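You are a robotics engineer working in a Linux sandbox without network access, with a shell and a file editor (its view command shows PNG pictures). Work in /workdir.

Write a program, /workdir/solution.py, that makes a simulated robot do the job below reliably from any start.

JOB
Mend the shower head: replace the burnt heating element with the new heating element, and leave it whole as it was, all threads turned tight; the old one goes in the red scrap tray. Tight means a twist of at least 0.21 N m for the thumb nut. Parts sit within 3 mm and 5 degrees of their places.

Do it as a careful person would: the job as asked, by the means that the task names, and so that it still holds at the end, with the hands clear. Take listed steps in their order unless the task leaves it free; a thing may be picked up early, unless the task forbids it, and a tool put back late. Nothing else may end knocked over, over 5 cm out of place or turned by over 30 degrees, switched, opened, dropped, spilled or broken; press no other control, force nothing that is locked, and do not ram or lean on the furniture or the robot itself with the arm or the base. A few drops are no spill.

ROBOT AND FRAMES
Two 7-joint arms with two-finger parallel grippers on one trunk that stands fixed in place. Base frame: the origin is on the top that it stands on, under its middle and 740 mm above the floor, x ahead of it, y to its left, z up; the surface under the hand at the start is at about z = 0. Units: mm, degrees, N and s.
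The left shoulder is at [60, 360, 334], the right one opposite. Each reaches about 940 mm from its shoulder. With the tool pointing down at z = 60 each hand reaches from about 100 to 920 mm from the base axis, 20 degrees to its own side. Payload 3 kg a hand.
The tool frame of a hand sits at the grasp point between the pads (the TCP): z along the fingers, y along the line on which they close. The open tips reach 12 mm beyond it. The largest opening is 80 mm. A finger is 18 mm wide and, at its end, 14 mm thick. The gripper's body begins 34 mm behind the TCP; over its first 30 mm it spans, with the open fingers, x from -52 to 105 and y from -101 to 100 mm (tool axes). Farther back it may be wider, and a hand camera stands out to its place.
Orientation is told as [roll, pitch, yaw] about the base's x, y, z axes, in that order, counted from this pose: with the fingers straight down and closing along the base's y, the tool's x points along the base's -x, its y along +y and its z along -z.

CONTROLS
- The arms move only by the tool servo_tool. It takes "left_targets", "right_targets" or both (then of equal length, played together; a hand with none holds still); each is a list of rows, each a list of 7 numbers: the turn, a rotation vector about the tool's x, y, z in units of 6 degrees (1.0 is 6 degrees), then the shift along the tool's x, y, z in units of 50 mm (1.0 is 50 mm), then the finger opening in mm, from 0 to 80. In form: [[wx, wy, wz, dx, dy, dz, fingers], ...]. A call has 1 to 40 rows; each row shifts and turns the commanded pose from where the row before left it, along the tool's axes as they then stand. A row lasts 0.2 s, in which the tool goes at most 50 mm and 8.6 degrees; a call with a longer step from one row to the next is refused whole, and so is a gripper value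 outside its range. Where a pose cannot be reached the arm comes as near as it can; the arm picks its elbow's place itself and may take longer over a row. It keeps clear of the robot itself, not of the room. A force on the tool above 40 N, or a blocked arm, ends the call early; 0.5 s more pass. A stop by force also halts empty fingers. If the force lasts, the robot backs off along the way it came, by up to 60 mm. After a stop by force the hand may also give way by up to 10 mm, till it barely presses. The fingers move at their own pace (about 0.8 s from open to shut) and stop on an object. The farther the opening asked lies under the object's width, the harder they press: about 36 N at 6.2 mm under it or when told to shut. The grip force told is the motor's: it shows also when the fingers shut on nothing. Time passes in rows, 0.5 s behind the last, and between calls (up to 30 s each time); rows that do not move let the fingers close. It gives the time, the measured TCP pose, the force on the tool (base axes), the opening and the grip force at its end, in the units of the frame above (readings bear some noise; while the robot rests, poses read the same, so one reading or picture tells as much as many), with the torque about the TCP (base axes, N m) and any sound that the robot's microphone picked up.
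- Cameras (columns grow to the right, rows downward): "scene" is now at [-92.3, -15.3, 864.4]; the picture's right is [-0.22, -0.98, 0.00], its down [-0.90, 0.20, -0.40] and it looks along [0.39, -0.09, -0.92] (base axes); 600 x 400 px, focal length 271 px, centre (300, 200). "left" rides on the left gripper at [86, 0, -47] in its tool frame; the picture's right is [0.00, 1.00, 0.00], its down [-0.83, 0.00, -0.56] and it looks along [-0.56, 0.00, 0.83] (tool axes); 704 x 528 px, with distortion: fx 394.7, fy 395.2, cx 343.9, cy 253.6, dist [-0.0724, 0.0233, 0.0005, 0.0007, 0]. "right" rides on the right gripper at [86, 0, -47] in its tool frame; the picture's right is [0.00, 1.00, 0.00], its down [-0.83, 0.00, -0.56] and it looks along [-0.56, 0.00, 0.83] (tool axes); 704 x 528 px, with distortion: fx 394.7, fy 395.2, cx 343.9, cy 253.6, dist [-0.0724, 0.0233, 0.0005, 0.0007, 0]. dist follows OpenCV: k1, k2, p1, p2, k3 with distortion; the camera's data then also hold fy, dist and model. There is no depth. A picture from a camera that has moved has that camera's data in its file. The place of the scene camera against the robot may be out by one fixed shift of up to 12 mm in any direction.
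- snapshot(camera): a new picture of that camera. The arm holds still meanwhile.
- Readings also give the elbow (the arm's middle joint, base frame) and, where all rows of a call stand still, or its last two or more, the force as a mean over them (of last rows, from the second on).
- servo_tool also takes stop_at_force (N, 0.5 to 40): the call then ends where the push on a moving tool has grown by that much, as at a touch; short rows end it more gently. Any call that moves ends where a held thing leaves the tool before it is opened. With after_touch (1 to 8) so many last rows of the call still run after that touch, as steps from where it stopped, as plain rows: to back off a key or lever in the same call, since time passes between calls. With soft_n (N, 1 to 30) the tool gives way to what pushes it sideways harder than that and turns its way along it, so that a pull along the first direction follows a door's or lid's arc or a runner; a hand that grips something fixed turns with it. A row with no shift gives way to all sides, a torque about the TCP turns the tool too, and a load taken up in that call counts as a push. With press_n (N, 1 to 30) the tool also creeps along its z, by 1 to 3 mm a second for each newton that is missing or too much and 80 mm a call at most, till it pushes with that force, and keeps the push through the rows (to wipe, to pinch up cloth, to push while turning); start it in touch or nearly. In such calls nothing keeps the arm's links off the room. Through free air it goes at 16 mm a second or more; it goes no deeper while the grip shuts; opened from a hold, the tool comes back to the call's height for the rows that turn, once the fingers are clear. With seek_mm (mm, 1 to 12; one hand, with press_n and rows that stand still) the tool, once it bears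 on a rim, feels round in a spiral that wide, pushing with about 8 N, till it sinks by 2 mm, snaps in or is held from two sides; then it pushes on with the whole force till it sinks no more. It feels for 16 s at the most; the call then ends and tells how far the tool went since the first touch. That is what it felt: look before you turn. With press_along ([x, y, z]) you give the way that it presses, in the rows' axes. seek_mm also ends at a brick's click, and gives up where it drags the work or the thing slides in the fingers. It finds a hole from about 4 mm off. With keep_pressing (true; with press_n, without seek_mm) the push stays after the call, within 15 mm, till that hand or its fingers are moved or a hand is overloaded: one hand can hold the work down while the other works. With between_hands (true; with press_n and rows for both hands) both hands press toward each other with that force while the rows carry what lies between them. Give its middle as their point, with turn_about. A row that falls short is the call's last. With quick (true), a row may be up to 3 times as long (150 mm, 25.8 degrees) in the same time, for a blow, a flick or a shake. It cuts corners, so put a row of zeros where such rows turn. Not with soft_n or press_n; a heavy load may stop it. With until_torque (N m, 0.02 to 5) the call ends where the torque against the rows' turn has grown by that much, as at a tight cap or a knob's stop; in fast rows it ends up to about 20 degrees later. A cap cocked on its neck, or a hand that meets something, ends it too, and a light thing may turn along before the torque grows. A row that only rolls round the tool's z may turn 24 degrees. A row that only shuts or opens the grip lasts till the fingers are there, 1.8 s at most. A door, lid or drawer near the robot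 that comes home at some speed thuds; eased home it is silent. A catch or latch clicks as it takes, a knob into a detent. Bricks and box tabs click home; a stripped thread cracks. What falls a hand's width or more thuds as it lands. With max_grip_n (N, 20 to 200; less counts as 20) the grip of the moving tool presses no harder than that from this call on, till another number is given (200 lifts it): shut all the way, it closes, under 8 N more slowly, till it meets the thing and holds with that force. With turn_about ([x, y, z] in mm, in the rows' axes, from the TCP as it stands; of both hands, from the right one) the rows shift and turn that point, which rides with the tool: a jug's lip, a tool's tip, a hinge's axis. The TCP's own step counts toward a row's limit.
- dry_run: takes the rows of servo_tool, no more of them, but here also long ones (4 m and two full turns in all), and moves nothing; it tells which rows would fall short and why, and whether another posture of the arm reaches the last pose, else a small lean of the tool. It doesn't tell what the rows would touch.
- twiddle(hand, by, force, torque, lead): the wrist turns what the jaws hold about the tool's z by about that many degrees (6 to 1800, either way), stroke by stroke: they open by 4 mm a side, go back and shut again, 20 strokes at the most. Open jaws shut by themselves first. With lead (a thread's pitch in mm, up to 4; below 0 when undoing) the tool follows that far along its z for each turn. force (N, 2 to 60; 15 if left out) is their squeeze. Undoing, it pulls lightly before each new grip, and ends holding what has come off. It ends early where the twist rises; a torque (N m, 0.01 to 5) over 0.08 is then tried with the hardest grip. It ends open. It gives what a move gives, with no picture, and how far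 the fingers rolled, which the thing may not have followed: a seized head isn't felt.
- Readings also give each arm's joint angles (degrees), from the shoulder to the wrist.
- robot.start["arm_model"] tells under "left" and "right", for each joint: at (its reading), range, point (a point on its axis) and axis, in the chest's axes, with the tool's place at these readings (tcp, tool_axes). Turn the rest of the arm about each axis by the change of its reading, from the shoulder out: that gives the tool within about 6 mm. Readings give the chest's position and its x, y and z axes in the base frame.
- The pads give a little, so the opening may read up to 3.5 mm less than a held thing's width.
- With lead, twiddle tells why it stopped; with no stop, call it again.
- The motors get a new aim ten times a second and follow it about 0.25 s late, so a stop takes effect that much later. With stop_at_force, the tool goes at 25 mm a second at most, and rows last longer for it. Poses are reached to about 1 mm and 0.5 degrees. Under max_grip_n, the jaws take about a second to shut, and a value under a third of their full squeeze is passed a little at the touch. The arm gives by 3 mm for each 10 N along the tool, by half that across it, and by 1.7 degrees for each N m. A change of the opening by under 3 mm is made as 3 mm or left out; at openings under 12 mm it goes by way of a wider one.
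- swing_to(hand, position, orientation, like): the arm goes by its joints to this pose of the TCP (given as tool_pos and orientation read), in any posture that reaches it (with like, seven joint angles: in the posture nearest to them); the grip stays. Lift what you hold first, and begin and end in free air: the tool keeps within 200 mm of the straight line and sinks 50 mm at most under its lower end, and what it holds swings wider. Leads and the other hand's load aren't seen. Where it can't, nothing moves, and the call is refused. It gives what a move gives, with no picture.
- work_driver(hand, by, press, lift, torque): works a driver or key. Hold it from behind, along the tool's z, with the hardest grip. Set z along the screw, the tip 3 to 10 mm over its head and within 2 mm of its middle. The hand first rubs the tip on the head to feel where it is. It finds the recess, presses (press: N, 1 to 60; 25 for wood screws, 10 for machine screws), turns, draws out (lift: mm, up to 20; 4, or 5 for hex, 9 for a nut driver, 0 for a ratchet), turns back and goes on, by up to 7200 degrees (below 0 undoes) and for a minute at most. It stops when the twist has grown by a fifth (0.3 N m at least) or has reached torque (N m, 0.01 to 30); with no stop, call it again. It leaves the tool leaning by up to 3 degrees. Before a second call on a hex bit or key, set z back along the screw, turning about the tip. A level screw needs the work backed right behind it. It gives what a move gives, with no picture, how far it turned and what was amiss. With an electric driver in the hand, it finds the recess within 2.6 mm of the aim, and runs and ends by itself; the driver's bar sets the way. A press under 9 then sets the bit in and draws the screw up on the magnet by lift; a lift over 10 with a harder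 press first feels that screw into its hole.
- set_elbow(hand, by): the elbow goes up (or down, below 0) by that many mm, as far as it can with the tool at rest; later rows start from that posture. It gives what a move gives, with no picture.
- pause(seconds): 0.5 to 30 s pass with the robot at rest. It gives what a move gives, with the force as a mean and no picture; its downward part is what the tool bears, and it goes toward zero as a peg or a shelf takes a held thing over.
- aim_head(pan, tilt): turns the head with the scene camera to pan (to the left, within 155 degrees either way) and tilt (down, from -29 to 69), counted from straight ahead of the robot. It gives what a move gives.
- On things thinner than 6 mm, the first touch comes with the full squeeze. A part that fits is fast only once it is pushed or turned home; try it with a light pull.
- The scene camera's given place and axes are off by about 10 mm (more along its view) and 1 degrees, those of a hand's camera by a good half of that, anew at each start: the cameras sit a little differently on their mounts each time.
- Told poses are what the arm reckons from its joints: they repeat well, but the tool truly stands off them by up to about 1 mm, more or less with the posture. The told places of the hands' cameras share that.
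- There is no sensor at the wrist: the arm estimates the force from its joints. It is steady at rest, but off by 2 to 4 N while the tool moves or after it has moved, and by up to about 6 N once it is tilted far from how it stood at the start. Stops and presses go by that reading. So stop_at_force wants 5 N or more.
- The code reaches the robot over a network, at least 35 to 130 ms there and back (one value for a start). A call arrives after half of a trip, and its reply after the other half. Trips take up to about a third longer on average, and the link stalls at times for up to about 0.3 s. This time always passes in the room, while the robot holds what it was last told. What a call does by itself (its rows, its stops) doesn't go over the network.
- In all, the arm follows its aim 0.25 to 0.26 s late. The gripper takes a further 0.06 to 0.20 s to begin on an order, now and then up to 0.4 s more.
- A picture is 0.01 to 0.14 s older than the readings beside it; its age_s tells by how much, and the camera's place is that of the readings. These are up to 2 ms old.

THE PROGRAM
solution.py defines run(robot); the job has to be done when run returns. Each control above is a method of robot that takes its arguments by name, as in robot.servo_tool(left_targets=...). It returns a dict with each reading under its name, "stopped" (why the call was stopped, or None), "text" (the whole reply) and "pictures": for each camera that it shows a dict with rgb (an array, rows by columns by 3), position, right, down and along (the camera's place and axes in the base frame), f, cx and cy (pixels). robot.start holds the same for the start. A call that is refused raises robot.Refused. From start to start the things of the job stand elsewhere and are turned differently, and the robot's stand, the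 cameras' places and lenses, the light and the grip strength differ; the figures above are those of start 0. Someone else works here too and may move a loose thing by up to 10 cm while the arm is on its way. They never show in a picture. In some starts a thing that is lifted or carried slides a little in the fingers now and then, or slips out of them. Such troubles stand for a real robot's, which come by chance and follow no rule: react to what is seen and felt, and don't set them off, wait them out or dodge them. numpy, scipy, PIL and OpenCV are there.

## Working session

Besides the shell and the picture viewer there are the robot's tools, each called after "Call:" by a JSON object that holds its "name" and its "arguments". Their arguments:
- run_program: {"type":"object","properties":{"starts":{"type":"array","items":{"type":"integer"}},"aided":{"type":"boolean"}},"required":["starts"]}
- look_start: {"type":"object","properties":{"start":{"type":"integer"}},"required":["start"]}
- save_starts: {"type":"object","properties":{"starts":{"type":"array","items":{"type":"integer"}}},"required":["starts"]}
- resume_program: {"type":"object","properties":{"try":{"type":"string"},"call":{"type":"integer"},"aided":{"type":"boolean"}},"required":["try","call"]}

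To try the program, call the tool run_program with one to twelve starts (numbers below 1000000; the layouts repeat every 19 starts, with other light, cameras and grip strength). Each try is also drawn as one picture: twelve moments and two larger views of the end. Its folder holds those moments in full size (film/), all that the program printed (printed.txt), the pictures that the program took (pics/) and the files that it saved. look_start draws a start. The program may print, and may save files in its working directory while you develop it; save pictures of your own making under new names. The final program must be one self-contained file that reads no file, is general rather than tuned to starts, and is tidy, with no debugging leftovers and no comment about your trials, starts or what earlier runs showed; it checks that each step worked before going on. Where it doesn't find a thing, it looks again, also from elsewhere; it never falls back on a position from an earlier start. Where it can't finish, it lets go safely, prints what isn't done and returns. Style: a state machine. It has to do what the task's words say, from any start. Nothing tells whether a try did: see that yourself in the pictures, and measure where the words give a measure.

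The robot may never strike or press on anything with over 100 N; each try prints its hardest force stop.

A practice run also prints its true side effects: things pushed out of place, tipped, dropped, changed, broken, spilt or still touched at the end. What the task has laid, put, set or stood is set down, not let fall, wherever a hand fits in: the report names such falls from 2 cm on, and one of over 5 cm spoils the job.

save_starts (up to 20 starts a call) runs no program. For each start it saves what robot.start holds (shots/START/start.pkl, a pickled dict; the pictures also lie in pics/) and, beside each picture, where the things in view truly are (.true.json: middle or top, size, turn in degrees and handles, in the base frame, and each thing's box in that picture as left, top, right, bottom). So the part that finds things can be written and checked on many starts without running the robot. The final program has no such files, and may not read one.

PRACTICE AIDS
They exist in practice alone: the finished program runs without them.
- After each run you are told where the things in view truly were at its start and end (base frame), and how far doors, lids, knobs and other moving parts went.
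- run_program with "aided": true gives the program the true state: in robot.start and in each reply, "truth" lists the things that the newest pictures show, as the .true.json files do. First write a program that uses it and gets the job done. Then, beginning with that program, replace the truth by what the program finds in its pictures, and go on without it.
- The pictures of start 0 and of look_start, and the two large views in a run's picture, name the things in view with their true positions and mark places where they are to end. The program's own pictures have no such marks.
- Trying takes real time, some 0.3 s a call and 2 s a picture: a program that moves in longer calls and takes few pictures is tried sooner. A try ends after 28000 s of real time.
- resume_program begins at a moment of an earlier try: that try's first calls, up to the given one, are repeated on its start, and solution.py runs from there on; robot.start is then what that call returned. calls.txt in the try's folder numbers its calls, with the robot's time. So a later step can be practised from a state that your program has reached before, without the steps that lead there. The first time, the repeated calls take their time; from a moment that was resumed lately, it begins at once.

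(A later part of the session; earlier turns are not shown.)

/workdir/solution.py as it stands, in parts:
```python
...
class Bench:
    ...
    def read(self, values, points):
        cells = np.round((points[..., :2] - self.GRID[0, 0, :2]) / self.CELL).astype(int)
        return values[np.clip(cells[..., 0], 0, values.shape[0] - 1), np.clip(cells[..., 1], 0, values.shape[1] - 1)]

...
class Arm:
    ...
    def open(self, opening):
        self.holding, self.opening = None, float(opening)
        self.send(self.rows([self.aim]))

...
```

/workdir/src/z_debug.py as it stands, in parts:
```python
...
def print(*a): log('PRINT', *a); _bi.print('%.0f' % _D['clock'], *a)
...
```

```bash
cd /workdir; cat src/e_plan.py
```

```text
# --------------------------------------------------------------------------- what is where, and how to move it

TILTS = (0.0, 18.0, 32.0, SLANT, -15.0, -25.0)   # the hand's tilts on the bench, in the order of preference
RIGHTING = ((-25.0, 50.0), (50.0, -25.0))        # changes of tilt that tip a part on to its next face
MARGINS = (6.0, 0.0)                             # mm beside the hand; the second is the last resort
HANDY, AWKWARD = 100.0, 300.0                    # costs of a grasp, beyond its distance from the head


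class Place(Enum):
    BENCH = auto()
    TRAY = auto()
    ROD = auto()
    PERCH = auto()   # on top of another part


@dataclass
class Grip:
    """How the hand holds a part."""
    part: Part
    first: float        # the hand's tilt at the grasp
    last: float         # and at the release
    skew: float = 0.0   # degrees from closing across a lying part; at 90 the fingers close on its ends
    sweep: int = 0      # 1 or -1: they open wide to that side, and sweep the part in as they shut

    @property
    def widths(self):
        """The part's width between the fingers, and the widths to which they may turn it."""
        sides = self.part.width, self.part.height
        width = np.abs(turn(self.skew * UP)[0, :2]) @ sides
        return (width, *sides) if self.skew else (width,)

    @property
    def opening(self):
        return 80.0 if self.sweep else min(80.0, self.widths[0] + 17)

    @property
    def aside(self):
        """How far the tool stands off the part along its y."""
        return self.sweep * (self.opening - self.widths[0] - 12) / 2

    def held(self, grasp, pose):
        """The pose in the tool's frame of a part that is taken from that pose."""
        return upright(0, self.aside) @ grasp.inverse() @ pose

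    def point(self, pose):
        """Where the fingers take the part: high enough for their tips to clear what it rests on."""
        part = self.part
        if stands(pose):
            point = pose(part.hold * UP)
        elif self.skew == 90:
            point = pose(part.middle) + (part.radius - 8) * UP
        else:
            point = pose((part.hold + 3) * UP) if part.wide else pose(part.middle) + 5 * UP
        return point + max(0, part.bottom(pose) + least_height(self.first) - point[2]) * UP

    def yaws(self, pose):
        """The yaws for taking a leaning part, such that the change of tilt raises its top; None where any will do."""
        if not 45 < pose.lean < 170:
            return None
        heading = math.degrees(math.atan2(pose.axes[1, 2], pose.axes[0, 2])) + self.skew
        if self.part.reversible or self.first == self.last:
            return [heading, heading + 180]
        return [heading + 180 * (self.last > self.first)]


@dataclass
class Move:
    """One part's way from where it is to a goal. `grasp` and `release` are the tool's poses."""
    grip: Grip
    goal: Place
    arm: Arm
    grasp: Pose
    release: Pose
    in_hand: Pose   # the part's pose in the tool's frame
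    cost: float

    @property
    def part(self):
        return self.grip.part

    @property
    def put(self):
        """The part's pose when it is let go."""
        return self.release @ self.in_hand


def stands(pose):
    return pose.lean < 45


def settled(part, pose, level):
    """The resting pose on that level into which the part tips from this pose."""
    top = pose.axes[:, 2] * (-1 if part.reversible and pose.lean > 90 else 1)
    lean = min(part.leans, key=lambda lean: abs(lean - math.degrees(math.acos(np.clip(top[2], -1, 1)))))
    return part.resting(pose(part.middle) * LEVEL + level * UP, lean, math.degrees(math.atan2(top[1], top[0])))


def alike(tool, other, apart):
    """Whether two tool poses put both ends of the gripper's body within that many mm of each other."""
    ends = [[0, -100, -80], [0, 100, -80]]
    return np.linalg.norm(tool(ends) - other(ends), axis=1).max() < apart


def distinct(stances, apart, most):
    """The first few of these (cost, tool pose) that are not alike."""
    chosen = []
    for cost, tool in stances:
        if not any(alike(tool, other, apart) for _, other in chosen):
            chosen.append((cost, tool))
        if len(chosen) == most:
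            break
    return chosen


class World:
    """The things of the job, as last seen."""

    def __init__(self, arms, bench, head, tray):
        self.arms, self.bench, self.head, self.tray = arms, bench, head, tray
        self.mended = (ELEMENT, CORE, FILTER, SPRAY, NUT, CAP)   # what belongs on the rod, from the bottom up
        self.stack = (BURNT, *self.mended[1:])                   # what is seated on it
        self.loose = {}                                          # the poses of the other parts
        self.trail = {}                                          # where each part was last seen or held
        self.nut_top = UP                                        # no picture shows which way up the nut is
        self.ring_askew = False                                  # if so, it has to be fitted on its own
        self.margin = MARGINS[0]

    def note(self, seen):
        """Take in the sighting of a loose part."""
        if seen.part is CORE and self.ring_askew:
            seen = replace(seen, part=RING, pose=seen.pose @ ON_CHAMBER)
        if seen.part in (CHAMBER, RING) and CORE in self.mended:
            self.mended = (ELEMENT, CHAMBER, RING, *self.mended[2:])
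            self.loose[CHAMBER] = upright(*seen.pose.at[:2])
        overturned = seen.part is NUT and seen.pose.axes[:, 2] @ self.nut_top < -0.3
        self.loose[seen.part] = NUT.overturned(seen.pose) if overturned else seen.pose
        self.trail[seen.part] = seen.pose(seen.part.middle)

    def forget(self, part):
        self.stack = tuple(other for other in self.stack if other is not part)
        self.loose.pop(part, None)

    def missing(self):
        return [part for part in (BURNT, *self.mended) if part not in self.stack and part not in self.loose]

    def pose_of(self, part):
        return upright(*self.head[:2], part.seat) if part in self.stack else self.loose[part]

    def on_rod(self, at):
        return math.dist(at[:2], self.head[:2]) < 12

    def place_of(self, at):
        """The place of something that rests on that point."""
        if self.on_rod(at):
            return Place.ROD
        if at[2] > TRAY_RIM:
            return Place.PERCH
        inside = np.all(np.abs(self.tray.inverse()(at)[:2]) < np.array(TRAY_SIZE) / 2)
        return Place.TRAY if inside else Place.BENCH

    def find(self, view, part, head, around, reach):
        """Sightings of the part near a point: on the bench, in the tray, on another part or on the rod."""
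        levels = [(around * LEVEL, reach)]
        if part is RING:
            levels.append((around * LEVEL + CHAMBER.height * UP, reach))
        if math.dist(around[:2], head[:2]) < reach:
            yield from sightings_on_rod(view, part, head)
            levels += [(head + (SPRAY.seat + NOZZLE_LEVEL) * UP, SPRAY.radius)] * (SPRAY in self.stack)
        others = [(pose(other.middle), other.radius) for other, pose in self.loose.items() if other is not part]
        for middle, radius in levels:
            spots = [spot - part.middle for spot in colour_spots(view, part, middle + part.middle, radius)]
            for spot in [spot for spot in spots if self.can_lie_at(spot, others)][:3]:
                yield from sightings_at(view, part, spot + TRAY_FLOOR * UP * (self.place_of(spot) is Place.TRAY))

    def find_any_form(self, view, part, head, around, reach):
        """As find; but a fall can part the chamber from its ring, or leave the ring askew on top of it."""
        yield from self.find(view, part, head, around, reach)
        if part is CORE:
            yield from self.find(view, CHAMBER, head, around, reach)
            for seen in self.find(view, RING, head, around, reach):
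                if self.place_of(RING.foot(seen.pose)) is Place.PERCH:
                    yield seen.doubted(0.35)   # it shows as well where it sits true

    def can_lie_at(self, spot, others):
        if self.place_of(spot) is Place.PERCH:
            return math.dist(spot[:2], self.head[:2]) > NUT.radius + 5
        taken = any(math.dist(spot[:2], at[:2]) < radius for at, radius in [*others, (self.head, BOWL_RADIUS)])
        return self.bench.is_open(spot) and not taken

    def stripped(self):
        """A copy in which the taking apart is over."""
        later = copy(self)
        if BURNT in self.stack:
            later.stack = ()
        return later

    def next_to_fit(self):
        return next((part for part in self.mended if part not in self.stack), None)

    def tasks(self):
        """(part, goal) for what can be done next, the most pressing first. None is left when the job is done."""
        def home(part):
            return Place.TRAY if part is BURNT else Place.BENCH

        places = {part: self.place_of(part.foot(pose)) for part, pose in self.loose.items()}
        stranded = [(part, home(part)) for part in places if places[part] in (Place.ROD, Place.PERCH)]
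        if stranded:
            return stranded
        tasks = [(part, home(part)) for part, pose in self.loose.items()
                 if places[part] is not home(part) or not (stands(pose) or part is BURNT)]
        if BURNT in self.stack:
            if self.awkwardness(ELEMENT, self.loose[ELEMENT], self.stripped().skyline(ELEMENT)) > AWKWARD:
                tasks.append((ELEMENT, Place.BENCH))   # set it ready while there is still room
            return [*tasks, (self.stack[-1], home(self.stack[-1]))]
        part = self.next_to_fit()
        if part is None:
            return tasks
        if part not in dict(tasks):
            tasks.append((part, Place.ROD))
        near = sorted(self.loose, key=lambda other: math.dist(self.loose[other].at, self.loose[part].at))
        return tasks + [(other, Place.BENCH) for other in near[1:] if other is not BURNT
                        and math.dist(self.loose[other].at, self.loose[part].at) < other.radius + 130]

    def posts(self, but):
        """The loose parts as (place, radius, top)."""
        return [(pose(part.middle), np.linalg.norm((pose(part.corners) - pose(part.middle)) * LEVEL, axis=1).max(),
                 pose(part.corners)[:, 2].max()) for part, pose in self.loose.items() if part is not but]

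    def skyline(self, part, place=Place.BENCH):
        """What the hand must keep clear of while it has this part at that place."""
        posts = self.posts(but=part)
        if place is not Place.ROD:
            posts += [(self.head, BOWL_RADIUS, BOWL_RIM), (self.head, 8, ROD_TOP)]
            posts += [(self.head, radius, other.seat + height) for other in self.stack if other is not part
                      for radius, height in other.profile[2:]]
        level = part.bottom(self.loose[part]) if place is Place.PERCH else 0
        return self.bench.skyline(posts, None if place is Place.TRAY else self.tray, level, self.margin)

    def stances(self, arm, grip, skyline, points, tilt, yaws=None, aside=0.0):
        """(cost, tool pose) for the tool at any of these points and yaws, the cheapest first."""
        if yaws is None:
            swivels = np.tile(np.arange(-135.0, 136, 15 if len(points) > 1 else 5), (len(points), 1))
        else:
            swivels = wrapped(np.array(yaws) - arm.bearing(points)[:, None])
        at, swivels = np.repeat(points, swivels.shape[1], axis=0), swivels.ravel()
        axes = tool_axes(np.column_stack([0 * swivels, tilt + 0 * swivels, arm.bearing(at) + swivels]))
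        at = at + aside * axes[:, :, 1]
        stretch = np.linalg.norm((at + axes @ WRIST - arm.shoulder) * LEVEL, axis=1)
        cost = 0.6 * np.abs(swivels) + 3 * np.maximum(np.abs(stretch - 540) - 150, 0)
        cost += np.linalg.norm((at - self.head) * LEVEL, axis=1)
        cost += 4 * np.maximum(220 - np.linalg.norm(at * LEVEL, axis=1), 0)   # the mast hinders the arms
        within = (stretch > 230) & (stretch < 760) & (np.linalg.norm((at - arm.shoulder) * LEVEL, axis=1) > 170)
        order = [index for index in np.argsort(cost) if within[index] and abs(swivels[index]) < 150]
        stances = []
        for first in range(0, len(order), 200):
            some = order[first:first + 200]
            crowding = self.bench.crowding(skyline, hand_points(at[some], axes[some], grip.opening, arm.shoulder))
            stances += [(cost[i] + 150 * c, Pose(at[i], axes[i])) for i, c in zip(some, crowding) if c < np.inf]
            if np.sum(crowding == 0) > 60:
                break
        return sorted(stances, key=lambda stance: stance[0])

    def grasps(self, arm, grip, skyline, pose):
        """Stances for taking the part at that pose."""
        return self.stances(arm, grip, skyline, grip.point(pose)[None], grip.first, grip.yaws(pose), grip.aside)

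    def claim(self, part, feet, place=Place.BENCH):
        """Points that the part and the hand will take up at the best of these feet."""
        skyline, grip = self.skyline(part, place), Grip(part, part.tilt, part.tilt)
        ways = [(cost, arm, tool) for arm in self.arms
                for cost, tool in self.stances(arm, grip, skyline, feet + part.hold * UP, part.tilt)[:1]]
        if not ways:
            return np.empty((0, 3))
        _, arm, tool = min(ways, key=lambda way: way[0])
        hand = hand_points(tool.at[None], tool.axes[None], grip.opening, arm.shoulder)[0]
        return np.vstack([hand, tool.at * LEVEL, tool.at * LEVEL + (part.radius + 10) * circle(12)])

    def free_places(self, part, claimed):
        """Bare places on the mat where the part stands clear of all that is there now and of the claimed points."""
        feet = level_grid(BENCH_MIDDLE, 200, 720, 20).reshape(-1, 3)
        feet = feet[self.bench.read(self.bench.elbow_room, feet) > part.radius + 22]
        others = [(self.head, 95), (self.tray.at, 60), *(post[:2] for post in self.posts(but=None)),
                  *((point, -10) for point in claimed[claimed[:, 2] < part.height + 15])]
        for at, radius in others:
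            feet = feet[np.linalg.norm((feet - at) * LEVEL, axis=1) > radius + part.radius + 45]
        return feet

    def parking_places(self, part):
        """Free places for the part: first those that leave room for the parts that are to be moved after it,
        which are harder to place, and then all."""
        later, claimed = self.stripped(), [np.empty((0, 3))]
        waiting = later.next_to_fit()
        if waiting in self.loose and waiting is not part:
            claimed.append(later.claim(waiting, self.loose[waiting].at[None]))
        for other in self.stack if BURNT in self.stack else ():
            if other is BURNT and part is not BURNT:
                claimed.append(later.claim(BURNT, self.tray(TRAY_FLOOR * UP)[None], Place.TRAY))
            elif other is not part:
                claimed.append(later.claim(other, later.free_places(other, np.vstack(claimed))))
            later.stack += (other,)
        counts = sorted({len(claimed), len(claimed[:2]), 1}, reverse=True)
        return [self.free_places(part, np.vstack(claimed[:count])) for count in counts]

    def feet_at(self, part, goal):
        if goal is Place.BENCH:
            return self.parking_places(part)
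        return [(self.head + part.seat * UP if goal is Place.ROD else self.tray(TRAY_FLOOR * UP))[None]]

    def releases(self, arm, grip, skyline, feet, in_hand):
        """Stances that bring the held part to rest on any of these feet."""
        held = Pose(np.zeros(3), tool_axes([0, grip.last, 0])) @ in_hand
        height = max(-grip.part.bottom(held), least_height(grip.last))
        return self.stances(arm, grip, skyline, feet + height * UP, grip.last)

    def grips(self, part, pose, goal):
        """The grips that bring the part from that pose to its goal, or nearer to standing."""
        if not stands(pose) and goal is not Place.TRAY:
            return [Grip(part, *tilts) for tilts in RIGHTING]
        at_rod = goal is Place.ROD or self.on_rod(pose.at)
        return [Grip(part, tilt, tilt) for tilt in ([part.tilt] if at_rod else TILTS)]

    def any_grips(self, part, pose):
        """The grips that just take the part elsewhere, the surest first."""
        last_resort = self.margin == MARGINS[-1]
        skews = (0,)
        if abs(pose.lean - 90) < 20:
            skews = (90,) if part.wide else (0, 90, *(30, -30, 60, -60) * last_resort)
        return [Grip(part, tilt, tilt, skew, sweep)
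                for sweep, skew, tilt in product((0, *(1, -1) * last_resort), skews, TILTS)]

    def ways(self, part, pose, goal, grips, most):
        """Moves of the part from that pose to a goal with any of these grips, the best first."""
        here, there = self.skyline(part, self.place_of(part.foot(pose))), self.skyline(part, goal)
        for feet in self.feet_at(part, goal):
            for grip in grips:
                moves = []
                for arm in self.arms:
                    grasps = distinct(self.grasps(arm, grip, here, pose), 20, 25)
                    if grasps:
                        releases = self.releases(arm, grip, there, feet, grip.held(grasps[0][1], pose))
                        moves += [Move(grip, goal, arm, grasp, release, grip.held(grasp, pose), first + second)
                                  for second, release in distinct(releases, 45, most) for first, grasp in grasps]
                yield from sorted(moves, key=lambda move: move.cost)

    def moves(self, part, goal):
        """Ways to bring the part to its goal; then ways to a place from which the hand can get on with it."""
        pose = self.pose_of(part)
        if stands(pose):
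            pose = upright(*(pose(part.hold * UP) - part.hold * UP))
        elif part.wide and pose.lean > 135:
            return   # it lies on its hub
        if goal is not Place.BENCH or self.on_rod(pose.at):
            yield from self.ways(part, pose, goal, self.grips(part, pose, goal), 5)
        elif not stands(pose):
            yield from self.handy_ways(part, pose, self.grips(part, pose, goal))
        if not self.on_rod(pose.at):
            yield from self.handy_ways(part, pose, self.any_grips(part, pose))

    def handy_ways(self, part, pose, grips):
        """Moves to a place on the bench from which the part can be taken again, the handy ones first."""
        skyline, second_best = self.skyline(part), []
        for move in self.ways(part, pose, Place.BENCH, grips, 20):
            cost = self.awkwardness(part, settled(part, move.put, 0), skyline)
            if move.grip.first != move.grip.last and math.dist(move.release(WRIST)[:2], self.head[:2]) < 230:
                cost += AWKWARD   # a change of tilt swings the elbow, so it needs room
            if cost < HANDY:
                yield move
            elif cost < np.inf:
                second_best.append((2 * cost + move.cost, move))
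        yield from (move for _, move in sorted(second_best, key=lambda way: way[0]))

    def awkwardness(self, part, pose, skyline):
        """How hard it is for a hand to get on with the part from that pose."""
        grips = self.grips(part, pose, Place.TRAY if part is BURNT else Place.ROD)
        costs = [cost for arm in self.arms for grip in grips for cost, _ in self.grasps(arm, grip, skyline, pose)]
        return min(costs, default=np.inf) - math.dist(pose.at[:2], self.head[:2])

    def escapes(self, move):
        """Ways to put down the part that is held on this move."""
        skyline = self.skyline(move.part)
        for feet in self.parking_places(move.part):
            for _, release in distinct(self.releases(move.arm, move.grip, skyline, feet, move.in_hand), 45, 10):
                yield replace(move, goal=Place.BENCH, release=release)

    def vantages(self, skyline, spot):
        """(arm, stops) that bring a hand's camera high over a spot or near it, the nearest first."""
        places = level_grid(spot * LEVEL + (TRAVEL + 25) * UP, 120, 120, 120).reshape(-1, 3)
        stances = [(math.dist(at[:2], spot[:2]) + abs(math.dist(at[:2], arm.shoulder[:2]) - 450) / 3, arm, at)
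                   for arm in self.arms for at in places if math.dist(at[:2], arm.shoulder[:2]) > 250 and at[0] > 100]
        for _, arm, at in sorted(stances, key=lambda stance: stance[0]):
            yield arm, self.crossing(arm, skyline, arm.aim, arm.stance(at, 30))

    def crossing(self, arm, skyline, start, end, load=np.empty((0, 3))):
        """The poses between which the hand crosses from above `start` to above `end`, with points that it carries."""
        height = min(start.at[2], end.at[2]) + 30 if len(load) else TRAVEL
        way = arm.between(at_height(start, height), at_height(end, height), np.linspace(0, 1, 30))
        at, axes = np.array([pose.at for pose in way]), np.array([pose.axes for pose in way])
        points = [hand_points(at, axes, 65, arm.shoulder), at[:, None] + load @ axes.transpose(0, 2, 1)]
        height += max(0, self.bench.headroom(skyline, np.concatenate(points, axis=1)))
        return [at_height(start, max(height, start.at[2])), at_height(end, max(height, end.at[2]))]

    def carrying(self, move, skyline, start):
        """The crossing of a move, from `start` on."""
        load = move.in_hand(np.vstack([move.part.corners, np.zeros(3)]))
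        return self.crossing(move.arm, skyline, start, move.release, load)
```

```bash
cd /workdir; cat src/f_job.py
```

```text
# --------------------------------------------------------------------------- the job

HOVER = 75.0               # the hand looks at a part from this far above its grasp
RING_PLAY = 2.3            # mm off the chamber's axis at which the ring still finds the rod
NUT_GRIP = 28.0            # N; the jaws slip round the nut before they can harm its thread
NUT_TWIST = TIGHT + 0.1    # N m, with a margin for the error of the reading
PATIENCE = 20              # moves and searches for one part, or setbacks in all, before the job is given up


class State(Enum):
    SURVEY = auto()
    CALIBRATE = auto()
    MAP = auto()
    LOOK_ROUND = auto()
    SEARCH = auto()
    CHOOSE = auto()
    APPROACH = auto()
    GRASP = auto()
    UNSCREW = auto()
    CARRY = auto()
    SET_DOWN = auto()
    CHECK_RING = auto()
    FIT = auto()
    SCREW = auto()
    PRESS = auto()
    LET_GO = auto()
    BACK_OFF = auto()
    FINISH = auto()
    GIVE_UP = auto()
    END = auto()


class Job:
    """The state machine. Each state is a method that returns the next state."""

    def __init__(self, robot):
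        self.robot = robot
        self.arms = [Arm(robot, 'left'), Arm(robot, 'right')]
        self.scene_mount = np.zeros(6)
        self.rough_head = None
        self.world = None
        self.move = None            # the move under way
        self.barred = []            # (arm, tool pose) at which an arm has been blocked
        self.efforts = Counter()    # moves and searches for each part
        self.troubles = []

    def run(self):
        state = State.SURVEY
        while state is not State.END:
            try:
                state = getattr(self, state.name.lower())()
            except Dropped:
                self.world.trail[self.move.part] = self.move.arm.pose.at
                state = self.setback('it slipped out of the fingers', State.BACK_OFF)
            except (Blocked, self.robot.Refused) as error:
                if self.move:
                    arm = self.move.arm
                    self.barred.append((arm, self.move.release if arm.holding else self.move.grasp))
                state = self.setback(error, State.BACK_OFF)

    def setback(self, what, then):
        self.troubles.append(f'{self.move.part.name}: {what}' if self.move else str(what))
        print(self.troubles[-1])
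        return then if len(self.troubles) <= PATIENCE else State.GIVE_UP

    def rest(self):
        for arm in self.arms:
            arm.rest()

    def overview(self):
        """A picture of the whole bench, with the arms out of the way."""
        self.rest()
        return View(self.robot.snapshot(camera='scene')['pictures']['scene'], self.scene_mount)

    def survey(self):
        """Find the shower head."""
        self.scene_mount = np.zeros(6)
        self.robot.aim_head(pan=(0, 20, -20)[len(self.troubles) % 3], tilt=65)
        self.rough_head = find_head(self.overview())
        if self.rough_head is None:
            return self.setback('the shower head is not to be seen', State.SURVEY)
        return State.CALIBRATE

    def calibrate(self):
        """Let each hand's camera measure the spray head from several sides."""
        for arm in self.arms:
            self.rest()
            arm.mount, arm.head, sightings = np.zeros(6), None, []
            guess = upright(*self.rough_head[:2], SPRAY.seat)
            for tilt, swivel in ((0, -125), (SLANT, -35), (SLANT, 35), (0, 125), (0, 60), (SLANT, 0), (0, -60)):
                stance = arm.stance(guess.at * LEVEL + (TRAVEL + 10) * UP, tilt, swivel)
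                if len(sightings) < 4 and arm.can_reach(stance):
                    arm.go(stance)
                    view = arm.look()
                    found = find_nozzles(view, guess, 15 if sightings else 39)
                    if found:
                        sightings.append((view, *found))
                        guess = upright(*found[0].at[:2], SPRAY.seat)
            if len(sightings) >= 2:
                arm.mount, arm.head = calibrate(sightings)
        if all(arm.head is None for arm in self.arms):
            return self.setback('the hands cannot make out the spray head', State.SURVEY)
        return State.MAP

    def map(self):
        """Find the tray, the new element and the free room on the bench."""
        arms = [arm for arm in self.arms if arm.head is not None]
        head = np.mean([arm.head for arm in arms], axis=0)
        view = self.overview()
        self.scene_mount[3:] = (head - self.rough_head) @ view.told.axes
        view.remount(self.scene_mount)
        tray = find_tray(view, BENCH_MIDDLE, 600)
        if tray is None:
            return self.setback('the scrap tray is not to be seen', State.SURVEY)
        element = find_standing(view, ELEMENT, 600)
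        loose = [(tray.at, 70)] + ([(element.pose.at, ELEMENT.radius)] if element else [])
        self.world = World(arms, Bench(view, head, loose, [arm.shoulder for arm in self.arms]), head, tray)
        if element:
            self.world.note(element)
        return State.CHOOSE

    def look_round(self):
        """See whether the tray and the loose parts are still where they were."""
        self.move = None
        view, world = self.overview(), self.world
        world.tray = find_tray(view, BENCH_MIDDLE, 600) or world.tray
        for part, pose in list(world.loose.items()):
            if is_bare(view, pose(part.middle), part.radius + 8):
                print(f'The {part.name} has been moved.')
                world.forget(part)
        return State.CHOOSE

    def search(self):
        """Look for a missing part with a hand's camera: where it last was, where the scene camera shows its
        colour, at the head, and then all over the bench."""
        world, part = self.world, self.world.missing()[0]
        self.efforts[part] += 1
        hints = [spot for spot in colour_spots(self.overview(), part, BENCH_MIDDLE + part.middle, 650)
                 if world.can_lie_at(spot, [post[:2] for post in world.posts(but=part)])]
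        skyline = world.skyline(part)
        sweep = level_grid(BENCH_MIDDLE, 120, 480, 240).reshape(-1, 3)
        sightings = []
        for spot in [world.trail.get(part, world.head), *hints[:2], world.head, *sweep]:
            arm = self.go_over(spot, skyline)
            if arm:
                sightings += world.find_any_form(arm.look(), part, arm.head, spot, 220)
            if best_of(sightings, SURE):
                break
        seen = best_of(sightings)
        if seen is None:
            return self.setback(f'the {part.name} is not to be found', State.GIVE_UP)
        world.note(seen)
        return State.CHOOSE

    def go_over(self, spot, skyline):
        """Bring a hand's camera over a spot; returns its arm, or None if neither gets there."""
        for arm, stops in self.world.vantages(skyline, spot):
            for other in self.arms:
                if other is not arm:
                    other.rest()
            if arm.go_any(stops):
                return arm
        return None

    def choose(self):
        """Pick the next part, and an arm and a way for it."""
        self.move = None
        self.rest()
        world = self.world
        if max(self.efforts.values(), default=0) > PATIENCE:
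            return self.setback(f'the {self.efforts.most_common(1)[0][0].name} does not go to its place', State.GIVE_UP)
        if world.missing():
            return State.SEARCH
        tasks = world.tasks()
        if not tasks:
            return State.FINISH
        for margin, (part, goal) in product(MARGINS, tasks):
            world.margin = margin
            self.move = self.first_in_reach(part, world.moves(part, goal))
            if self.move:
                self.efforts[part] += 1
                return State.APPROACH
        then = State.LOOK_ROUND if self.barred else State.GIVE_UP
        self.barred = []
        return self.setback(f'no hand can get at the {tasks[0][0].name}', then)

    def first_in_reach(self, part, moves):
        """The first of these moves that the arm can make from where it is, or None."""
        world, barred = self.world, list(self.barred)
        skyline = world.skyline(part)
        for move in moves:
            arm = move.arm
            ends = [move.release] if arm.holding else [move.grasp, move.release]
            if any(other is arm and alike(end, tool, 15) for other, tool in barred for end in ends):
                continue
            there = [] if arm.holding else [*world.crossing(arm, skyline, arm.aim, move.grasp), move.grasp]
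            onward = [*world.carrying(move, skyline, [arm.aim, *there][-1]), move.release]
            if arm.can_reach(*there, *onward, at_height(move.release, TRAVEL)):
                return move
            for end in ends:
                if not arm.can_reach(*world.crossing(arm, skyline, arm.aim, end), end):
                    barred.append((arm, end))
                    break
        return None

    def see(self, arm, part, expected):
        """A sighting of the part at or near the pose expected, or None."""
        view = arm.look()
        there = sighting(view, part, expected, 9, (3, 3, 0, 0, 0, 10))
        return best_of([there, *self.world.find(view, part, arm.head, expected.at, 110)])

    def approach(self):
        """Go above the part and see where exactly it is."""
        move, world = self.move, self.world
        arm, part = move.arm, move.part
        arm.opening = move.grip.opening
        expected = world.pose_of(part)
        if part in world.stack:
            move.grasp = move.grasp.shifted(arm.head - world.head)
        hover = move.grasp.shifted(HOVER * UP)
        arm.go(*world.crossing(arm, world.skyline(part), arm.aim, hover), hover)
        if part in world.stack:
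            return State.GRASP
        seen = self.see(arm, part, expected)
        if seen is None:
            world.forget(part)
            self.barred.append((arm, move.grasp))   # or it cannot be made out from this side
            return self.setback('it is not where it was', State.LOOK_ROUND)
        world.note(seen)
        pose = world.loose[part]
        if part.reversible and pose.axes[:, 2] @ expected.axes[:, 2] < 0:
            pose = part.overturned(pose)
        swing = np.degrees(np.cross(expected.axes[:, 2], pose.axes[:, 2])) * UP
        grasp = Pose(move.grip.point(pose), turn(swing) @ move.grasp.axes) @ upright(0, move.grip.aside)
        if not alike(grasp, move.grasp, 8 if stands(pose) else 15) or pose.axes[:, 2] @ expected.axes[:, 2] < 0.97:
            return State.CHOOSE
        move.grasp = grasp
        return State.GRASP

    def grasp(self):
        arm, part, grasp = self.move.arm, self.move.part, self.move.grasp
        self.world.forget(part)
        if arm.feel(grasp.shifted(10 * UP), force=10, step=4) > 3 or arm.feel(grasp, force=10) > 3:
            raise Blocked('the fingers met something on the way down')
        arm.grip(*self.move.grip.widths)
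        return State.UNSCREW if part is NUT and self.world.on_rod(grasp.at) else State.CARRY

    def regrip_nut(self, arm, swivel, force):
        """Open, roll the wrist back to that swivel and take the nut again."""
        arm.open(NUT.width + 12)
        arm.roll(arm.polar(arm.aim)[5] - swivel)
        height = np.clip(arm.aim.at[2] - NUT.hold, NUT.seat + 1.5, THREAD_START) + NUT.hold   # tips off the spray head
        arm.go(arm.stance(arm.head * LEVEL + height * UP, 0, swivel))
        arm.grip(NUT.width, force=force)
        arm.head = arm.head + 0.3 * (arm.pose.at - arm.head) * LEVEL   # the nut draws the jaws to the true axis

    def unscrew(self):
        """Undo the nut stroke by stroke, till a light pull lifts it."""
        arm = self.move.arm
        for _ in range(16):
            self.regrip_nut(arm, -STROKE / 2, 200)
            arm.roll(-STROKE, sink=-THREAD_PITCH * STROKE / 360)
            if arm.aim.at[2] - NUT.hold > THREAD_START - 1:
                held = arm.aim
                if arm.feel(held.shifted(6 * UP), force=9) < 1:
                    return State.CARRY
                arm.slide(held, pace=4)
        raise Blocked('it does not come off its thread')

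    def carry(self):
        """Lift the part clear and bring it over its goal."""
        move, arm = self.move, self.move.arm
        if move.goal is Place.ROD:
            move.release = move.release.shifted(arm.head - self.world.head)
        arm.slide(arm.aim.shifted(12 * UP), pace=4)
        start = Pose(arm.aim.at, move.grasp.axes) if move.part is NUT and self.world.on_rod(arm.aim.at) else arm.aim
        above, over = self.world.carrying(move, self.world.skyline(move.part), start)
        arm.go(Pose(above.at, arm.aim.axes), above, pace=12 if move.part is CORE else 25)   # its ring lies loose
        arm.go(over, pace=15 if move.part is CORE else 35)
        if move.goal is not Place.ROD:
            return State.SET_DOWN
        return State.CHECK_RING if move.part is CORE else State.FIT

    def set_down(self):
        """Lower the part till it touches."""
        arm, release = self.move.arm, self.move.release
        if arm.feel(release.shifted(15 * UP), force=8, step=4) > 3:
            raise Blocked('something is in the way')
        arm.feel(release.shifted(-12 * UP))
        return State.LET_GO

    def check_ring(self):
        """See that the ring lies true on the chamber in the hand, as the rod would push it off otherwise."""
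        arm = self.move.arm
        view, true = arm.look(), arm.pose @ self.move.in_hand @ ON_CHAMBER
        seen = best_of(sighting(view, RING, true.shifted(-slid * UP), 6, (3, 3, 3, 1, 1, 0)) for slid in (0, 5, 10))
        if seen and math.dist(seen.pose.at[:2], true.at[:2]) < RING_PLAY:
            return State.FIT
        self.world.ring_askew = True
        return self.setback('the ring has shifted', State.BACK_OFF)

    def fit(self):
        """Thread the part on the rod and bring it down to its seat."""
        arm, part = self.move.arm, self.move.part
        seat = THREAD_START if part is NUT else part.seat
        home = self.move.release.shifted((seat - part.seat) * UP)
        clear = home.at[2] + ROD_TOP + 8 - seat
        arm.go(at_height(home, clear), pace=10)
        slack = 6.0
        for width in (4, 4, 4, 4, 7, 7):
            short = arm.feel(home.shifted(-8 * UP)) - 8
            if short < -4.5:
                if part is NUT:             # only upside down does it slide over the thread
                    self.move.in_hand = NUT.overturned(self.move.in_hand)
                elif self.world.stack:      # what should bear it is not there
                    self.world.forget(self.world.stack[-1])
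                break
            if short < slack:
                return {NUT: State.SCREW, CAP: State.PRESS}.get(part, State.LET_GO)
            stuck = arm.pose.at[2]
            arm.seek(width)
            if arm.pose.at[2] < stuck - 3:
                home, lift = home.shifted(0.7 * (arm.pose.at - home.at) * LEVEL), 2
            else:   # it is caught and needs a new run, or it has slid down in the fingers and is seated
                slack, lift = min(14, (ROD_TOP - seat) / 2), 20
            arm.slide(at_height(home, min(arm.pose.at[2] + lift, clear)), pace=4)
        arm.go(at_height(home, clear + 4), pace=10)
        raise Blocked('it does not take its place on the rod')

    def screw(self):
        """Run the nut down its thread, and tighten it."""
        arm, sink = self.move.arm, THREAD_PITCH * STROKE / 360
        for stroke in range(1, 17):
            self.regrip_nut(arm, STROKE / 2, NUT_GRIP)
            ran_on = arm.roll(STROKE, sink=sink, until_torque=0.35)
            if (not ran_on or stroke * sink > THREAD_START - NUT.seat) and self.tighten(arm):
                return State.LET_GO
        raise Blocked('it does not come tight')

    def tighten(self, arm):
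        """Turn the nut in small steps. The twist reading is rough, so the nut counts as tight only if it also
        stands so fast that its lobes force the jaws apart."""
        self.regrip_nut(arm, 45, NUT_GRIP)
        least_gap, most_twist = arm.gap, 0.0
        for _ in range(25):
            arm.roll(3)
            least_gap, most_twist = min(least_gap, arm.gap), max(most_twist, arm.reads('ft_torque')[2])
            if most_twist > NUT_TWIST and arm.gap > least_gap + 1.2:
                return True
        return False

    def press(self):
        """Press the cap, harder each time, till it snaps on."""
        arm = self.move.arm
        touch = arm.pose
        for force in (16, 24, 33):
            if not arm.snapped:
                arm.slide(touch.shifted(UP), pace=3)
                arm.feel(touch.shifted(-14 * UP), force=force, step=0.7)
        if not arm.snapped:
            raise Blocked('it does not snap on')
        return State.LET_GO

    def let_go(self):
        """Open, rise, and see that the part is where it was put."""
        move, world = self.move, self.world
        arm, part = move.arm, move.part
        arm.open(move.grip.opening)
        arm.go(arm.aim.shifted(HOVER * UP), pace=20)
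        world.trail[part] = move.put.at
        level = {Place.ROD: part.seat, Place.TRAY: TRAY_FLOOR}.get(move.goal, 0)
        expected = settled(part, move.put, level)
        if part is NUT:
            world.nut_top = expected.axes[:, 2]
        seen = self.see(arm, part, expected)
        if seen is None:
            return self.setback('it is not where it was put', State.LOOK_ROUND)
        if move.goal is Place.ROD and math.dist(seen.pose.at, move.put.at) < 4 and seen.pose.lean < 5:
            world.stack += (part,)
        else:
            world.note(seen)
        return State.LOOK_ROUND

    def back_off(self):
        """After a mishap: take what the hand holds to a free place, or else let go where it is."""
        if self.world is None:
            return State.SURVEY
        move = self.move
        if move and move.arm.holding:
            arm = move.arm
            threaded = self.world.on_rod(arm.pose.at) and (arm.pose @ move.in_hand).at[2] < ROD_TOP
            escape = None if threaded else self.first_in_reach(move.part, self.world.escapes(move))
            if escape:
                self.move = escape
                return State.CARRY
        self.release()
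        return State.LOOK_ROUND

    def release(self):
        """Lower what a hand holds till it rests on something, and open."""
        if self.move:
            arm = self.move.arm
            if arm.holding:
                arm.feel(at_height(arm.aim, 10))
            arm.open(self.move.grip.opening)

    def finish(self):
        print('The shower head is mended, and the burnt element lies in the scrap tray.')
        return State.END

    def give_up(self):
        for step in (self.release, self.rest):
            try:
                step()
            except (Dropped, Blocked, self.robot.Refused) as error:
                print(f'While letting go: {error}')
        print(f'Given up: {self.troubles[-1]}.')
        if self.world is None or BURNT in self.world.stack:
            print('Not done: the burnt element is still in the shower head.')
        if self.world:
            left_out = [part.name for part in self.world.mended if part not in self.world.stack]
            print('Not in the head:', ', '.join(left_out))
        return State.END


def run(robot):
    Job(robot).run()
```

```bash
cd /workdir; awk 'length>120' solution.py | wc -l; grep -n -i -E "truth|open\(.*['\"]|pickle|debug|trial|start [0-9]" solution.py | head; cp solution.py dev/final_v2.py; python - <<'E'
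import ast,sys
src=open('solution.py').read()
t=ast.parse(src)
names=set()
for n in ast.walk(t):
    if isinstance(n,(ast.FunctionDef,ast.ClassDef)): names.add(n.name)
for n in t.body:
    if isinstance(n,ast.Assign):
        for x in ast.walk(n.targets[0]):
            if isinstance(x,ast.Name): names.add(x.id)
import re
for n in sorted(names):
    if len(re.findall(r'\b'+n+r'\b',src))<2: print('once:',n)
E
```

```text
0
once: __call__
once: __matmul__
once: approach
once: back_off
once: carry
once: check_ring
once: choose
once: finish
once: give_up
once: let_go
once: look_round
once: press
once: screw
once: set_down
once: survey
once: unscrew
```

Call:
{"name": "run_program", "arguments": {"starts": [129,130,131,132,133,134,135,136,137,138,139,140], "aided": false}}

```text
start 129: the program ran to its end; ended at 807 s after 426 calls; force stops 0; side effects: none; picture: runs/083_start129/film.png
truly, at the start (base frame, mm): heating element middle [137.0, 157.0, 21.0], turned -158.0 degrees; spray head middle [270.0, -110.0, 120.0], turned -90.0 degrees; thumb nut middle [270.0, -110.0, 158.0], turned -90.0 degrees; end cap middle [270.0, -110.0, 175.0], turned -90.0 degrees; scrap top [320.0, -410.0, 4.0], turned -90.0 degrees; shower leaflet middle [549.0, -91.0, 133.0], turned -93.0 degrees; red scrap tray middle [320.0, -410.0, 14.0], turned -90.0 degrees
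truly, at the end (base frame, mm): spray head middle [270.0, -109.0, 120.0], turned -89.0 degrees; thumb nut middle [270.0, -110.0, 158.0], turned 15.0 degrees; end cap middle [270.0, -110.0, 175.0], turned -85.0 degrees; burnt heating element middle [314.0, -405.0, 25.0], turned -156.0 degrees; scrap top [320.0, -410.0, 4.0], turned -90.0 degrees
The shower head is mended, and the burnt element lies in the scrap tray.

start 130: the program ran to its end; ended at 804 s after 422 calls; force stops 0; side effects: none; picture: runs/083_start130/film.png
truly, at the start (base frame, mm): heating element middle [296.0, 148.0, 21.0], turned 115.0 degrees; spray head middle [220.0, -10.0, 120.0], turned -90.0 degrees; thumb nut middle [220.0, -10.0, 158.0], turned -90.0 degrees; end cap middle [220.0, -10.0, 175.0], turned -90.0 degrees; scrap top [270.0, -310.0, 4.0], turned -90.0 degrees; putty tin middle [590.0, -530.0, 146.0], turned -90.0 degrees; shower leaflet middle [575.0, -4.0, 133.0], turned -86.0 degrees; washer tin middle [590.0, 450.0, 159.0], turned -90.0 degrees; red scrap tray middle [270.0, -310.0, 14.0], turned -90.0 degrees
truly, at the end (base frame, mm): spray head middle [220.0, -10.0, 120.0], turned -75.0 degrees; thumb nut middle [220.0, -10.0, 158.0], turned -109.0 degrees; end cap middle [220.0, -10.0, 175.0], turned -94.0 degrees; burnt heating element middle [265.0, -297.0, 25.0], turned 4.0 degrees; scrap top [270.0, -310.0, 4.0], turned -90.0 degrees; washer tin middle [590.0, 450.0, 159.0], turned -90.0 degrees
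The shower head is mended, and the burnt element lies in the scrap tray.

start 131: the program ran to its end; ended at 755 s after 396 calls; force stops 0; side effects: none; picture: runs/083_start131/film.png
truly, at the start (base frame, mm): heating element middle [190.0, 199.0, 21.0], turned 161.0 degrees; spray head middle [270.0, 40.0, 120.0], turned -90.0 degrees; thumb nut middle [270.0, 40.0, 158.0], turned -90.0 degrees; end cap middle [270.0, 40.0, 175.0], turned -90.0 degrees; scrap top [320.0, -260.0, 4.0], turned -90.0 degrees; shower leaflet middle [563.0, 42.0, 133.0], turned -92.0 degrees; putty tin middle [640.0, -480.0, 146.0], turned -90.0 degrees; washer tin middle [640.0, 500.0, 159.0], turned -90.0 degrees; red scrap tray middle [320.0, -260.0, 14.0], turned -90.0 degrees
truly, at the end (base frame, mm): spray head middle [270.0, 40.0, 120.0], turned -89.0 degrees; thumb nut middle [270.0, 40.0, 158.0], turned 116.0 degrees; end cap middle [270.0, 40.0, 175.0], turned -94.0 degrees; burnt heating element middle [310.0, -257.0, 25.0], turned -153.0 degrees; scrap top [320.0, -260.0, 4.0], turned -90.0 degrees
The shower head is mended, and the burnt element lies in the scrap tray.

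start 132: the program ran to its end; ended at 823 s after 432 calls; force stops 0; side effects: none; picture: runs/083_start132/film.png
truly, at the start (base frame, mm): heating element middle [205.0, 195.0, 21.0], turned -19.0 degrees; spray head middle [270.0, -10.0, 120.0], turned -90.0 degrees; thumb nut middle [270.0, -10.0, 158.0], turned -90.0 degrees; end cap middle [270.0, -10.0, 175.0], turned -90.0 degrees; scrap top [320.0, -310.0, 4.0], turned -90.0 degrees; shower leaflet middle [556.0, 8.0, 133.0], turned -85.0 degrees; washer tin middle [640.0, 450.0, 159.0], turned -90.0 degrees
truly, at the end (base frame, mm): spray head middle [270.0, -10.0, 120.0], turned -84.0 degrees; thumb nut middle [270.0, -10.0, 158.0], turned -78.0 degrees; end cap middle [270.0, -10.0, 175.0], turned -91.0 degrees; burnt heating element middle [318.0, -311.0, 25.0], turned -144.0 degrees; scrap top [320.0, -310.0, 4.0], turned -90.0 degrees
thumb nut: it slipped out of the fingers
The shower head is mended, and the burnt element lies in the scrap tray.

start 133: the program ran to its end; ended at 1031 s after 544 calls; force stops 0; side effects: none; picture: runs/083_start133/film.png
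truly, at the start (base frame, mm): heating element middle [227.0, 206.0, 21.0], turned -1.0 degrees; spray head middle [270.0, 40.0, 120.0], turned -90.0 degrees; thumb nut middle [270.0, 40.0, 158.0], turned -90.0 degrees; end cap middle [270.0, 40.0, 175.0], turned -90.0 degrees; scrap top [320.0, -260.0, 4.0], turned -90.0 degrees; washer tin middle [640.0, 500.0, 159.0], turned -90.0 degrees; putty tin middle [640.0, -480.0, 146.0], turned -90.0 degrees; shower leaflet middle [619.0, 53.0, 133.0], turned -91.0 degrees
truly, at the end (base frame, mm): spray head middle [271.0, 40.0, 120.0], turned -79.0 degrees; thumb nut middle [270.0, 40.0, 158.0], turned 116.0 degrees; end cap middle [270.0, 40.0, 175.0], turned -10.0 degrees; burnt heating element middle [315.0, -261.0, 25.0], turned -137.0 degrees; scrap top [320.0, -260.0, 4.0], turned -90.0 degrees
end cap: it slipped out of the fingers
end cap: it is not where it was
end cap: it is not where it was
The shower head is mended, and the burnt element lies in the scrap tray.

start 134: the program ran to its end; ended at 972 s after 534 calls; force stops 1, the hardest at 40 N; side effects: none; picture: runs/083_start134/film.png
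truly, at the start (base frame, mm): heating element middle [209.0, 197.0, 21.0], turned 29.0 degrees; spray head middle [270.0, 90.0, 120.0], turned -90.0 degrees; thumb nut middle [270.0, 90.0, 158.0], turned -90.0 degrees; end cap middle [270.0, 90.0, 175.0], turned -90.0 degrees; scrap top [320.0, -210.0, 4.0], turned -90.0 degrees; shower leaflet middle [610.0, 81.0, 133.0], turned -100.0 degrees; putty tin middle [640.0, -430.0, 146.0], turned -90.0 degrees; washer tin middle [640.0, 550.0, 159.0], turned -90.0 degrees; red scrap tray middle [320.0, -210.0, 14.0], turned -90.0 degrees
truly, at the end (base frame, mm): spray head middle [270.0, 90.0, 120.0], turned -93.0 degrees; thumb nut middle [270.0, 90.0, 158.0], turned 48.0 degrees; end cap middle [270.0, 90.0, 175.0], turned -106.0 degrees; burnt heating element middle [310.0, -207.0, 25.0], turned -112.0 degrees; scrap top [320.0, -210.0, 4.0], turned -90.0 degrees
burnt heating element: it slipped out of the fingers
thumb nut: stopped in row 6 (right hand): the force on the tool passed its limit at 40 N (the readings are from after the stop); the commanded pose is now the measured one
thumb nut: it slipped out of the fingers
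thumb nut: the fingers shut to 0 mm
The shower head is mended, and the burnt element lies in the scrap tray.

start 135: the program ran to its end; ended at 823 s after 429 calls; force stops 0; side effects: none; picture: runs/083_start135/film.png
truly, at the start (base frame, mm): heating element middle [328.0, 359.0, 21.0], turned -144.0 degrees; spray head middle [220.0, 40.0, 120.0], turned -90.0 degrees; thumb nut middle [220.0, 40.0, 158.0], turned -90.0 degrees; end cap middle [220.0, 40.0, 175.0], turned -90.0 degrees; scrap top [270.0, -260.0, 4.0], turned -90.0 degrees; washer tin middle [590.0, 500.0, 159.0], turned -90.0 degrees; grease tin middle [590.0, 630.0, 139.0], turned -90.0 degrees; shower leaflet middle [501.0, 31.0, 133.0], turned -88.0 degrees
truly, at the end (base frame, mm): spray head middle [220.0, 39.0, 120.0], turned -86.0 degrees; thumb nut middle [220.0, 40.0, 158.0], turned -58.0 degrees; end cap middle [220.0, 40.0, 175.0], turned -96.0 degrees; burnt heating element middle [261.0, -257.0, 25.0], turned 32.0 degrees; scrap top [270.0, -260.0, 4.0], turned -90.0 degrees
The shower head is mended, and the burnt element lies in the scrap tray.

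start 136: the program ran to its end; ended at 812 s after 411 calls; force stops 0; side effects: none; picture: runs/083_start136/film.png
truly, at the start (base frame, mm): heating element middle [384.0, 307.0, 21.0], turned 61.0 degrees; spray head middle [220.0, 40.0, 120.0], turned -90.0 degrees; thumb nut middle [220.0, 40.0, 158.0], turned -90.0 degrees; end cap middle [220.0, 40.0, 175.0], turned -90.0 degrees; scrap top [270.0, -260.0, 4.0], turned -90.0 degrees; washer tin middle [590.0, 500.0, 159.0], turned -90.0 degrees; shower leaflet middle [517.0, 11.0, 133.0], turned -84.0 degrees; grease tin middle [590.0, 630.0, 139.0], turned -90.0 degrees
truly, at the end (base frame, mm): spray head middle [220.0, 40.0, 120.0], turned -86.0 degrees; thumb nut middle [220.0, 40.0, 158.0], turned -16.0 degrees; end cap middle [220.0, 40.0, 175.0], turned -89.0 degrees; burnt heating element middle [265.0, -268.0, 25.0], turned -118.0 degrees; scrap top [270.0, -260.0, 4.0], turned -90.0 degrees
The shower head is mended, and the burnt element lies in the scrap tray.

start 137: the program ran to its end; ended at 862 s after 452 calls; force stops 0; side effects: none; picture: runs/083_start137/film.png
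truly, at the start (base frame, mm): heating element middle [170.0, 170.0, 21.0], turned 4.0 degrees; spray head middle [270.0, 40.0, 120.0], turned -90.0 degrees; thumb nut middle [270.0, 40.0, 158.0], turned -90.0 degrees; end cap middle [270.0, 40.0, 175.0], turned -90.0 degrees; scrap top [320.0, -260.0, 4.0], turned -90.0 degrees; washer tin middle [640.0, 500.0, 159.0], turned -90.0 degrees; putty tin middle [640.0, -480.0, 146.0], turned -90.0 degrees; shower leaflet middle [596.0, 24.0, 133.0], turned -79.0 degrees; red scrap tray middle [320.0, -260.0, 14.0], turned -90.0 degrees
truly, at the end (base frame, mm): spray head middle [270.0, 40.0, 120.0], turned -80.0 degrees; thumb nut middle [270.0, 40.0, 158.0], turned 86.0 degrees; end cap middle [270.0, 40.0, 175.0], turned -89.0 degrees; burnt heating element middle [310.0, -260.0, 25.0], turned -132.0 degrees; scrap top [320.0, -260.0, 4.0], turned -90.0 degrees
thumb nut: the fingers shut to 0 mm
The shower head is mended, and the burnt element lies in the scrap tray.

start 138: the program ran to its end; ended at 799 s after 402 calls; force stops 0; side effects: none; picture: runs/083_start138/film.png
truly, at the start (base frame, mm): heating element middle [302.0, 185.0, 21.0], turned -169.0 degrees; spray head middle [220.0, 40.0, 120.0], turned -90.0 degrees; thumb nut middle [220.0, 40.0, 158.0], turned -90.0 degrees; end cap middle [220.0, 40.0, 175.0], turned -90.0 degrees; scrap top [270.0, -260.0, 4.0], turned -90.0 degrees; washer tin middle [590.0, 500.0, 159.0], turned -90.0 degrees; putty tin middle [590.0, -480.0, 146.0], turned -90.0 degrees; shower leaflet middle [537.0, 51.0, 133.0], turned -92.0 degrees; grease tin middle [590.0, 630.0, 139.0], turned -90.0 degrees
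truly, at the end (base frame, mm): filter screen middle [220.0, 41.0, 126.0], turned -86.0 degrees; spray head middle [221.0, 40.0, 120.0], turned -90.0 degrees; thumb nut middle [220.0, 40.0, 158.0], turned -2.0 degrees; end cap middle [220.0, 40.0, 175.0], turned -89.0 degrees; burnt heating element middle [267.0, -257.0, 25.0], turned -151.0 degrees; scrap top [270.0, -260.0, 4.0], turned -90.0 degrees
The shower head is mended, and the burnt element lies in the scrap tray.

start 139: the program ran to its end; ended at 783 s after 405 calls; force stops 0; side effects: none; picture: runs/083_start139/film.png
truly, at the start (base frame, mm): heating element middle [250.0, -211.0, 21.0], turned -38.0 degrees; spray head middle [270.0, -110.0, 120.0], turned -90.0 degrees; thumb nut middle [270.0, -110.0, 158.0], turned -90.0 degrees; end cap middle [270.0, -110.0, 175.0], turned -90.0 degrees; scrap top [320.0, -410.0, 4.0], turned -90.0 degrees; shower leaflet middle [585.0, -109.0, 133.0], turned -83.0 degrees; red scrap tray middle [320.0, -410.0, 14.0], turned -90.0 degrees
truly, at the end (base frame, mm): spray head middle [270.0, -111.0, 120.0], turned -89.0 degrees; thumb nut middle [270.0, -110.0, 158.0], turned 2.0 degrees; end cap middle [270.0, -110.0, 175.0], turned -65.0 degrees; burnt heating element middle [313.0, -402.0, 25.0], turned -150.0 degrees; scrap top [320.0, -410.0, 4.0], turned -90.0 degrees
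The shower head is mended, and the burnt element lies in the scrap tray.

start 140: the program ran to its end; ended at 797 s after 450 calls; force stops 0; side effects: none; picture: runs/083_start140/film.png
truly, at the start (base frame, mm): heating element middle [84.0, 168.0, 21.0], turned 29.0 degrees; spray head middle [270.0, 90.0, 120.0], turned -90.0 degrees; thumb nut middle [270.0, 90.0, 158.0], turned -90.0 degrees; end cap middle [270.0, 90.0, 175.0], turned -90.0 degrees; scrap top [320.0, -210.0, 4.0], turned -90.0 degrees; washer tin middle [640.0, 550.0, 159.0], turned -90.0 degrees; putty tin middle [640.0, -430.0, 146.0], turned -90.0 degrees
truly, at the end (base frame, mm): filter screen middle [270.0, 91.0, 126.0], turned -89.0 degrees; spray head middle [270.0, 89.0, 120.0], turned -93.0 degrees; thumb nut middle [270.0, 90.0, 158.0], turned -25.0 degrees; end cap middle [270.0, 90.0, 175.0], turned -90.0 degrees; burnt heating element middle [316.0, -210.0, 25.0], turned -169.0 degrees; scrap top [320.0, -210.0, 4.0], turned -90.0 degrees
The shower head is mended, and the burnt element lies in the scrap tray.
```

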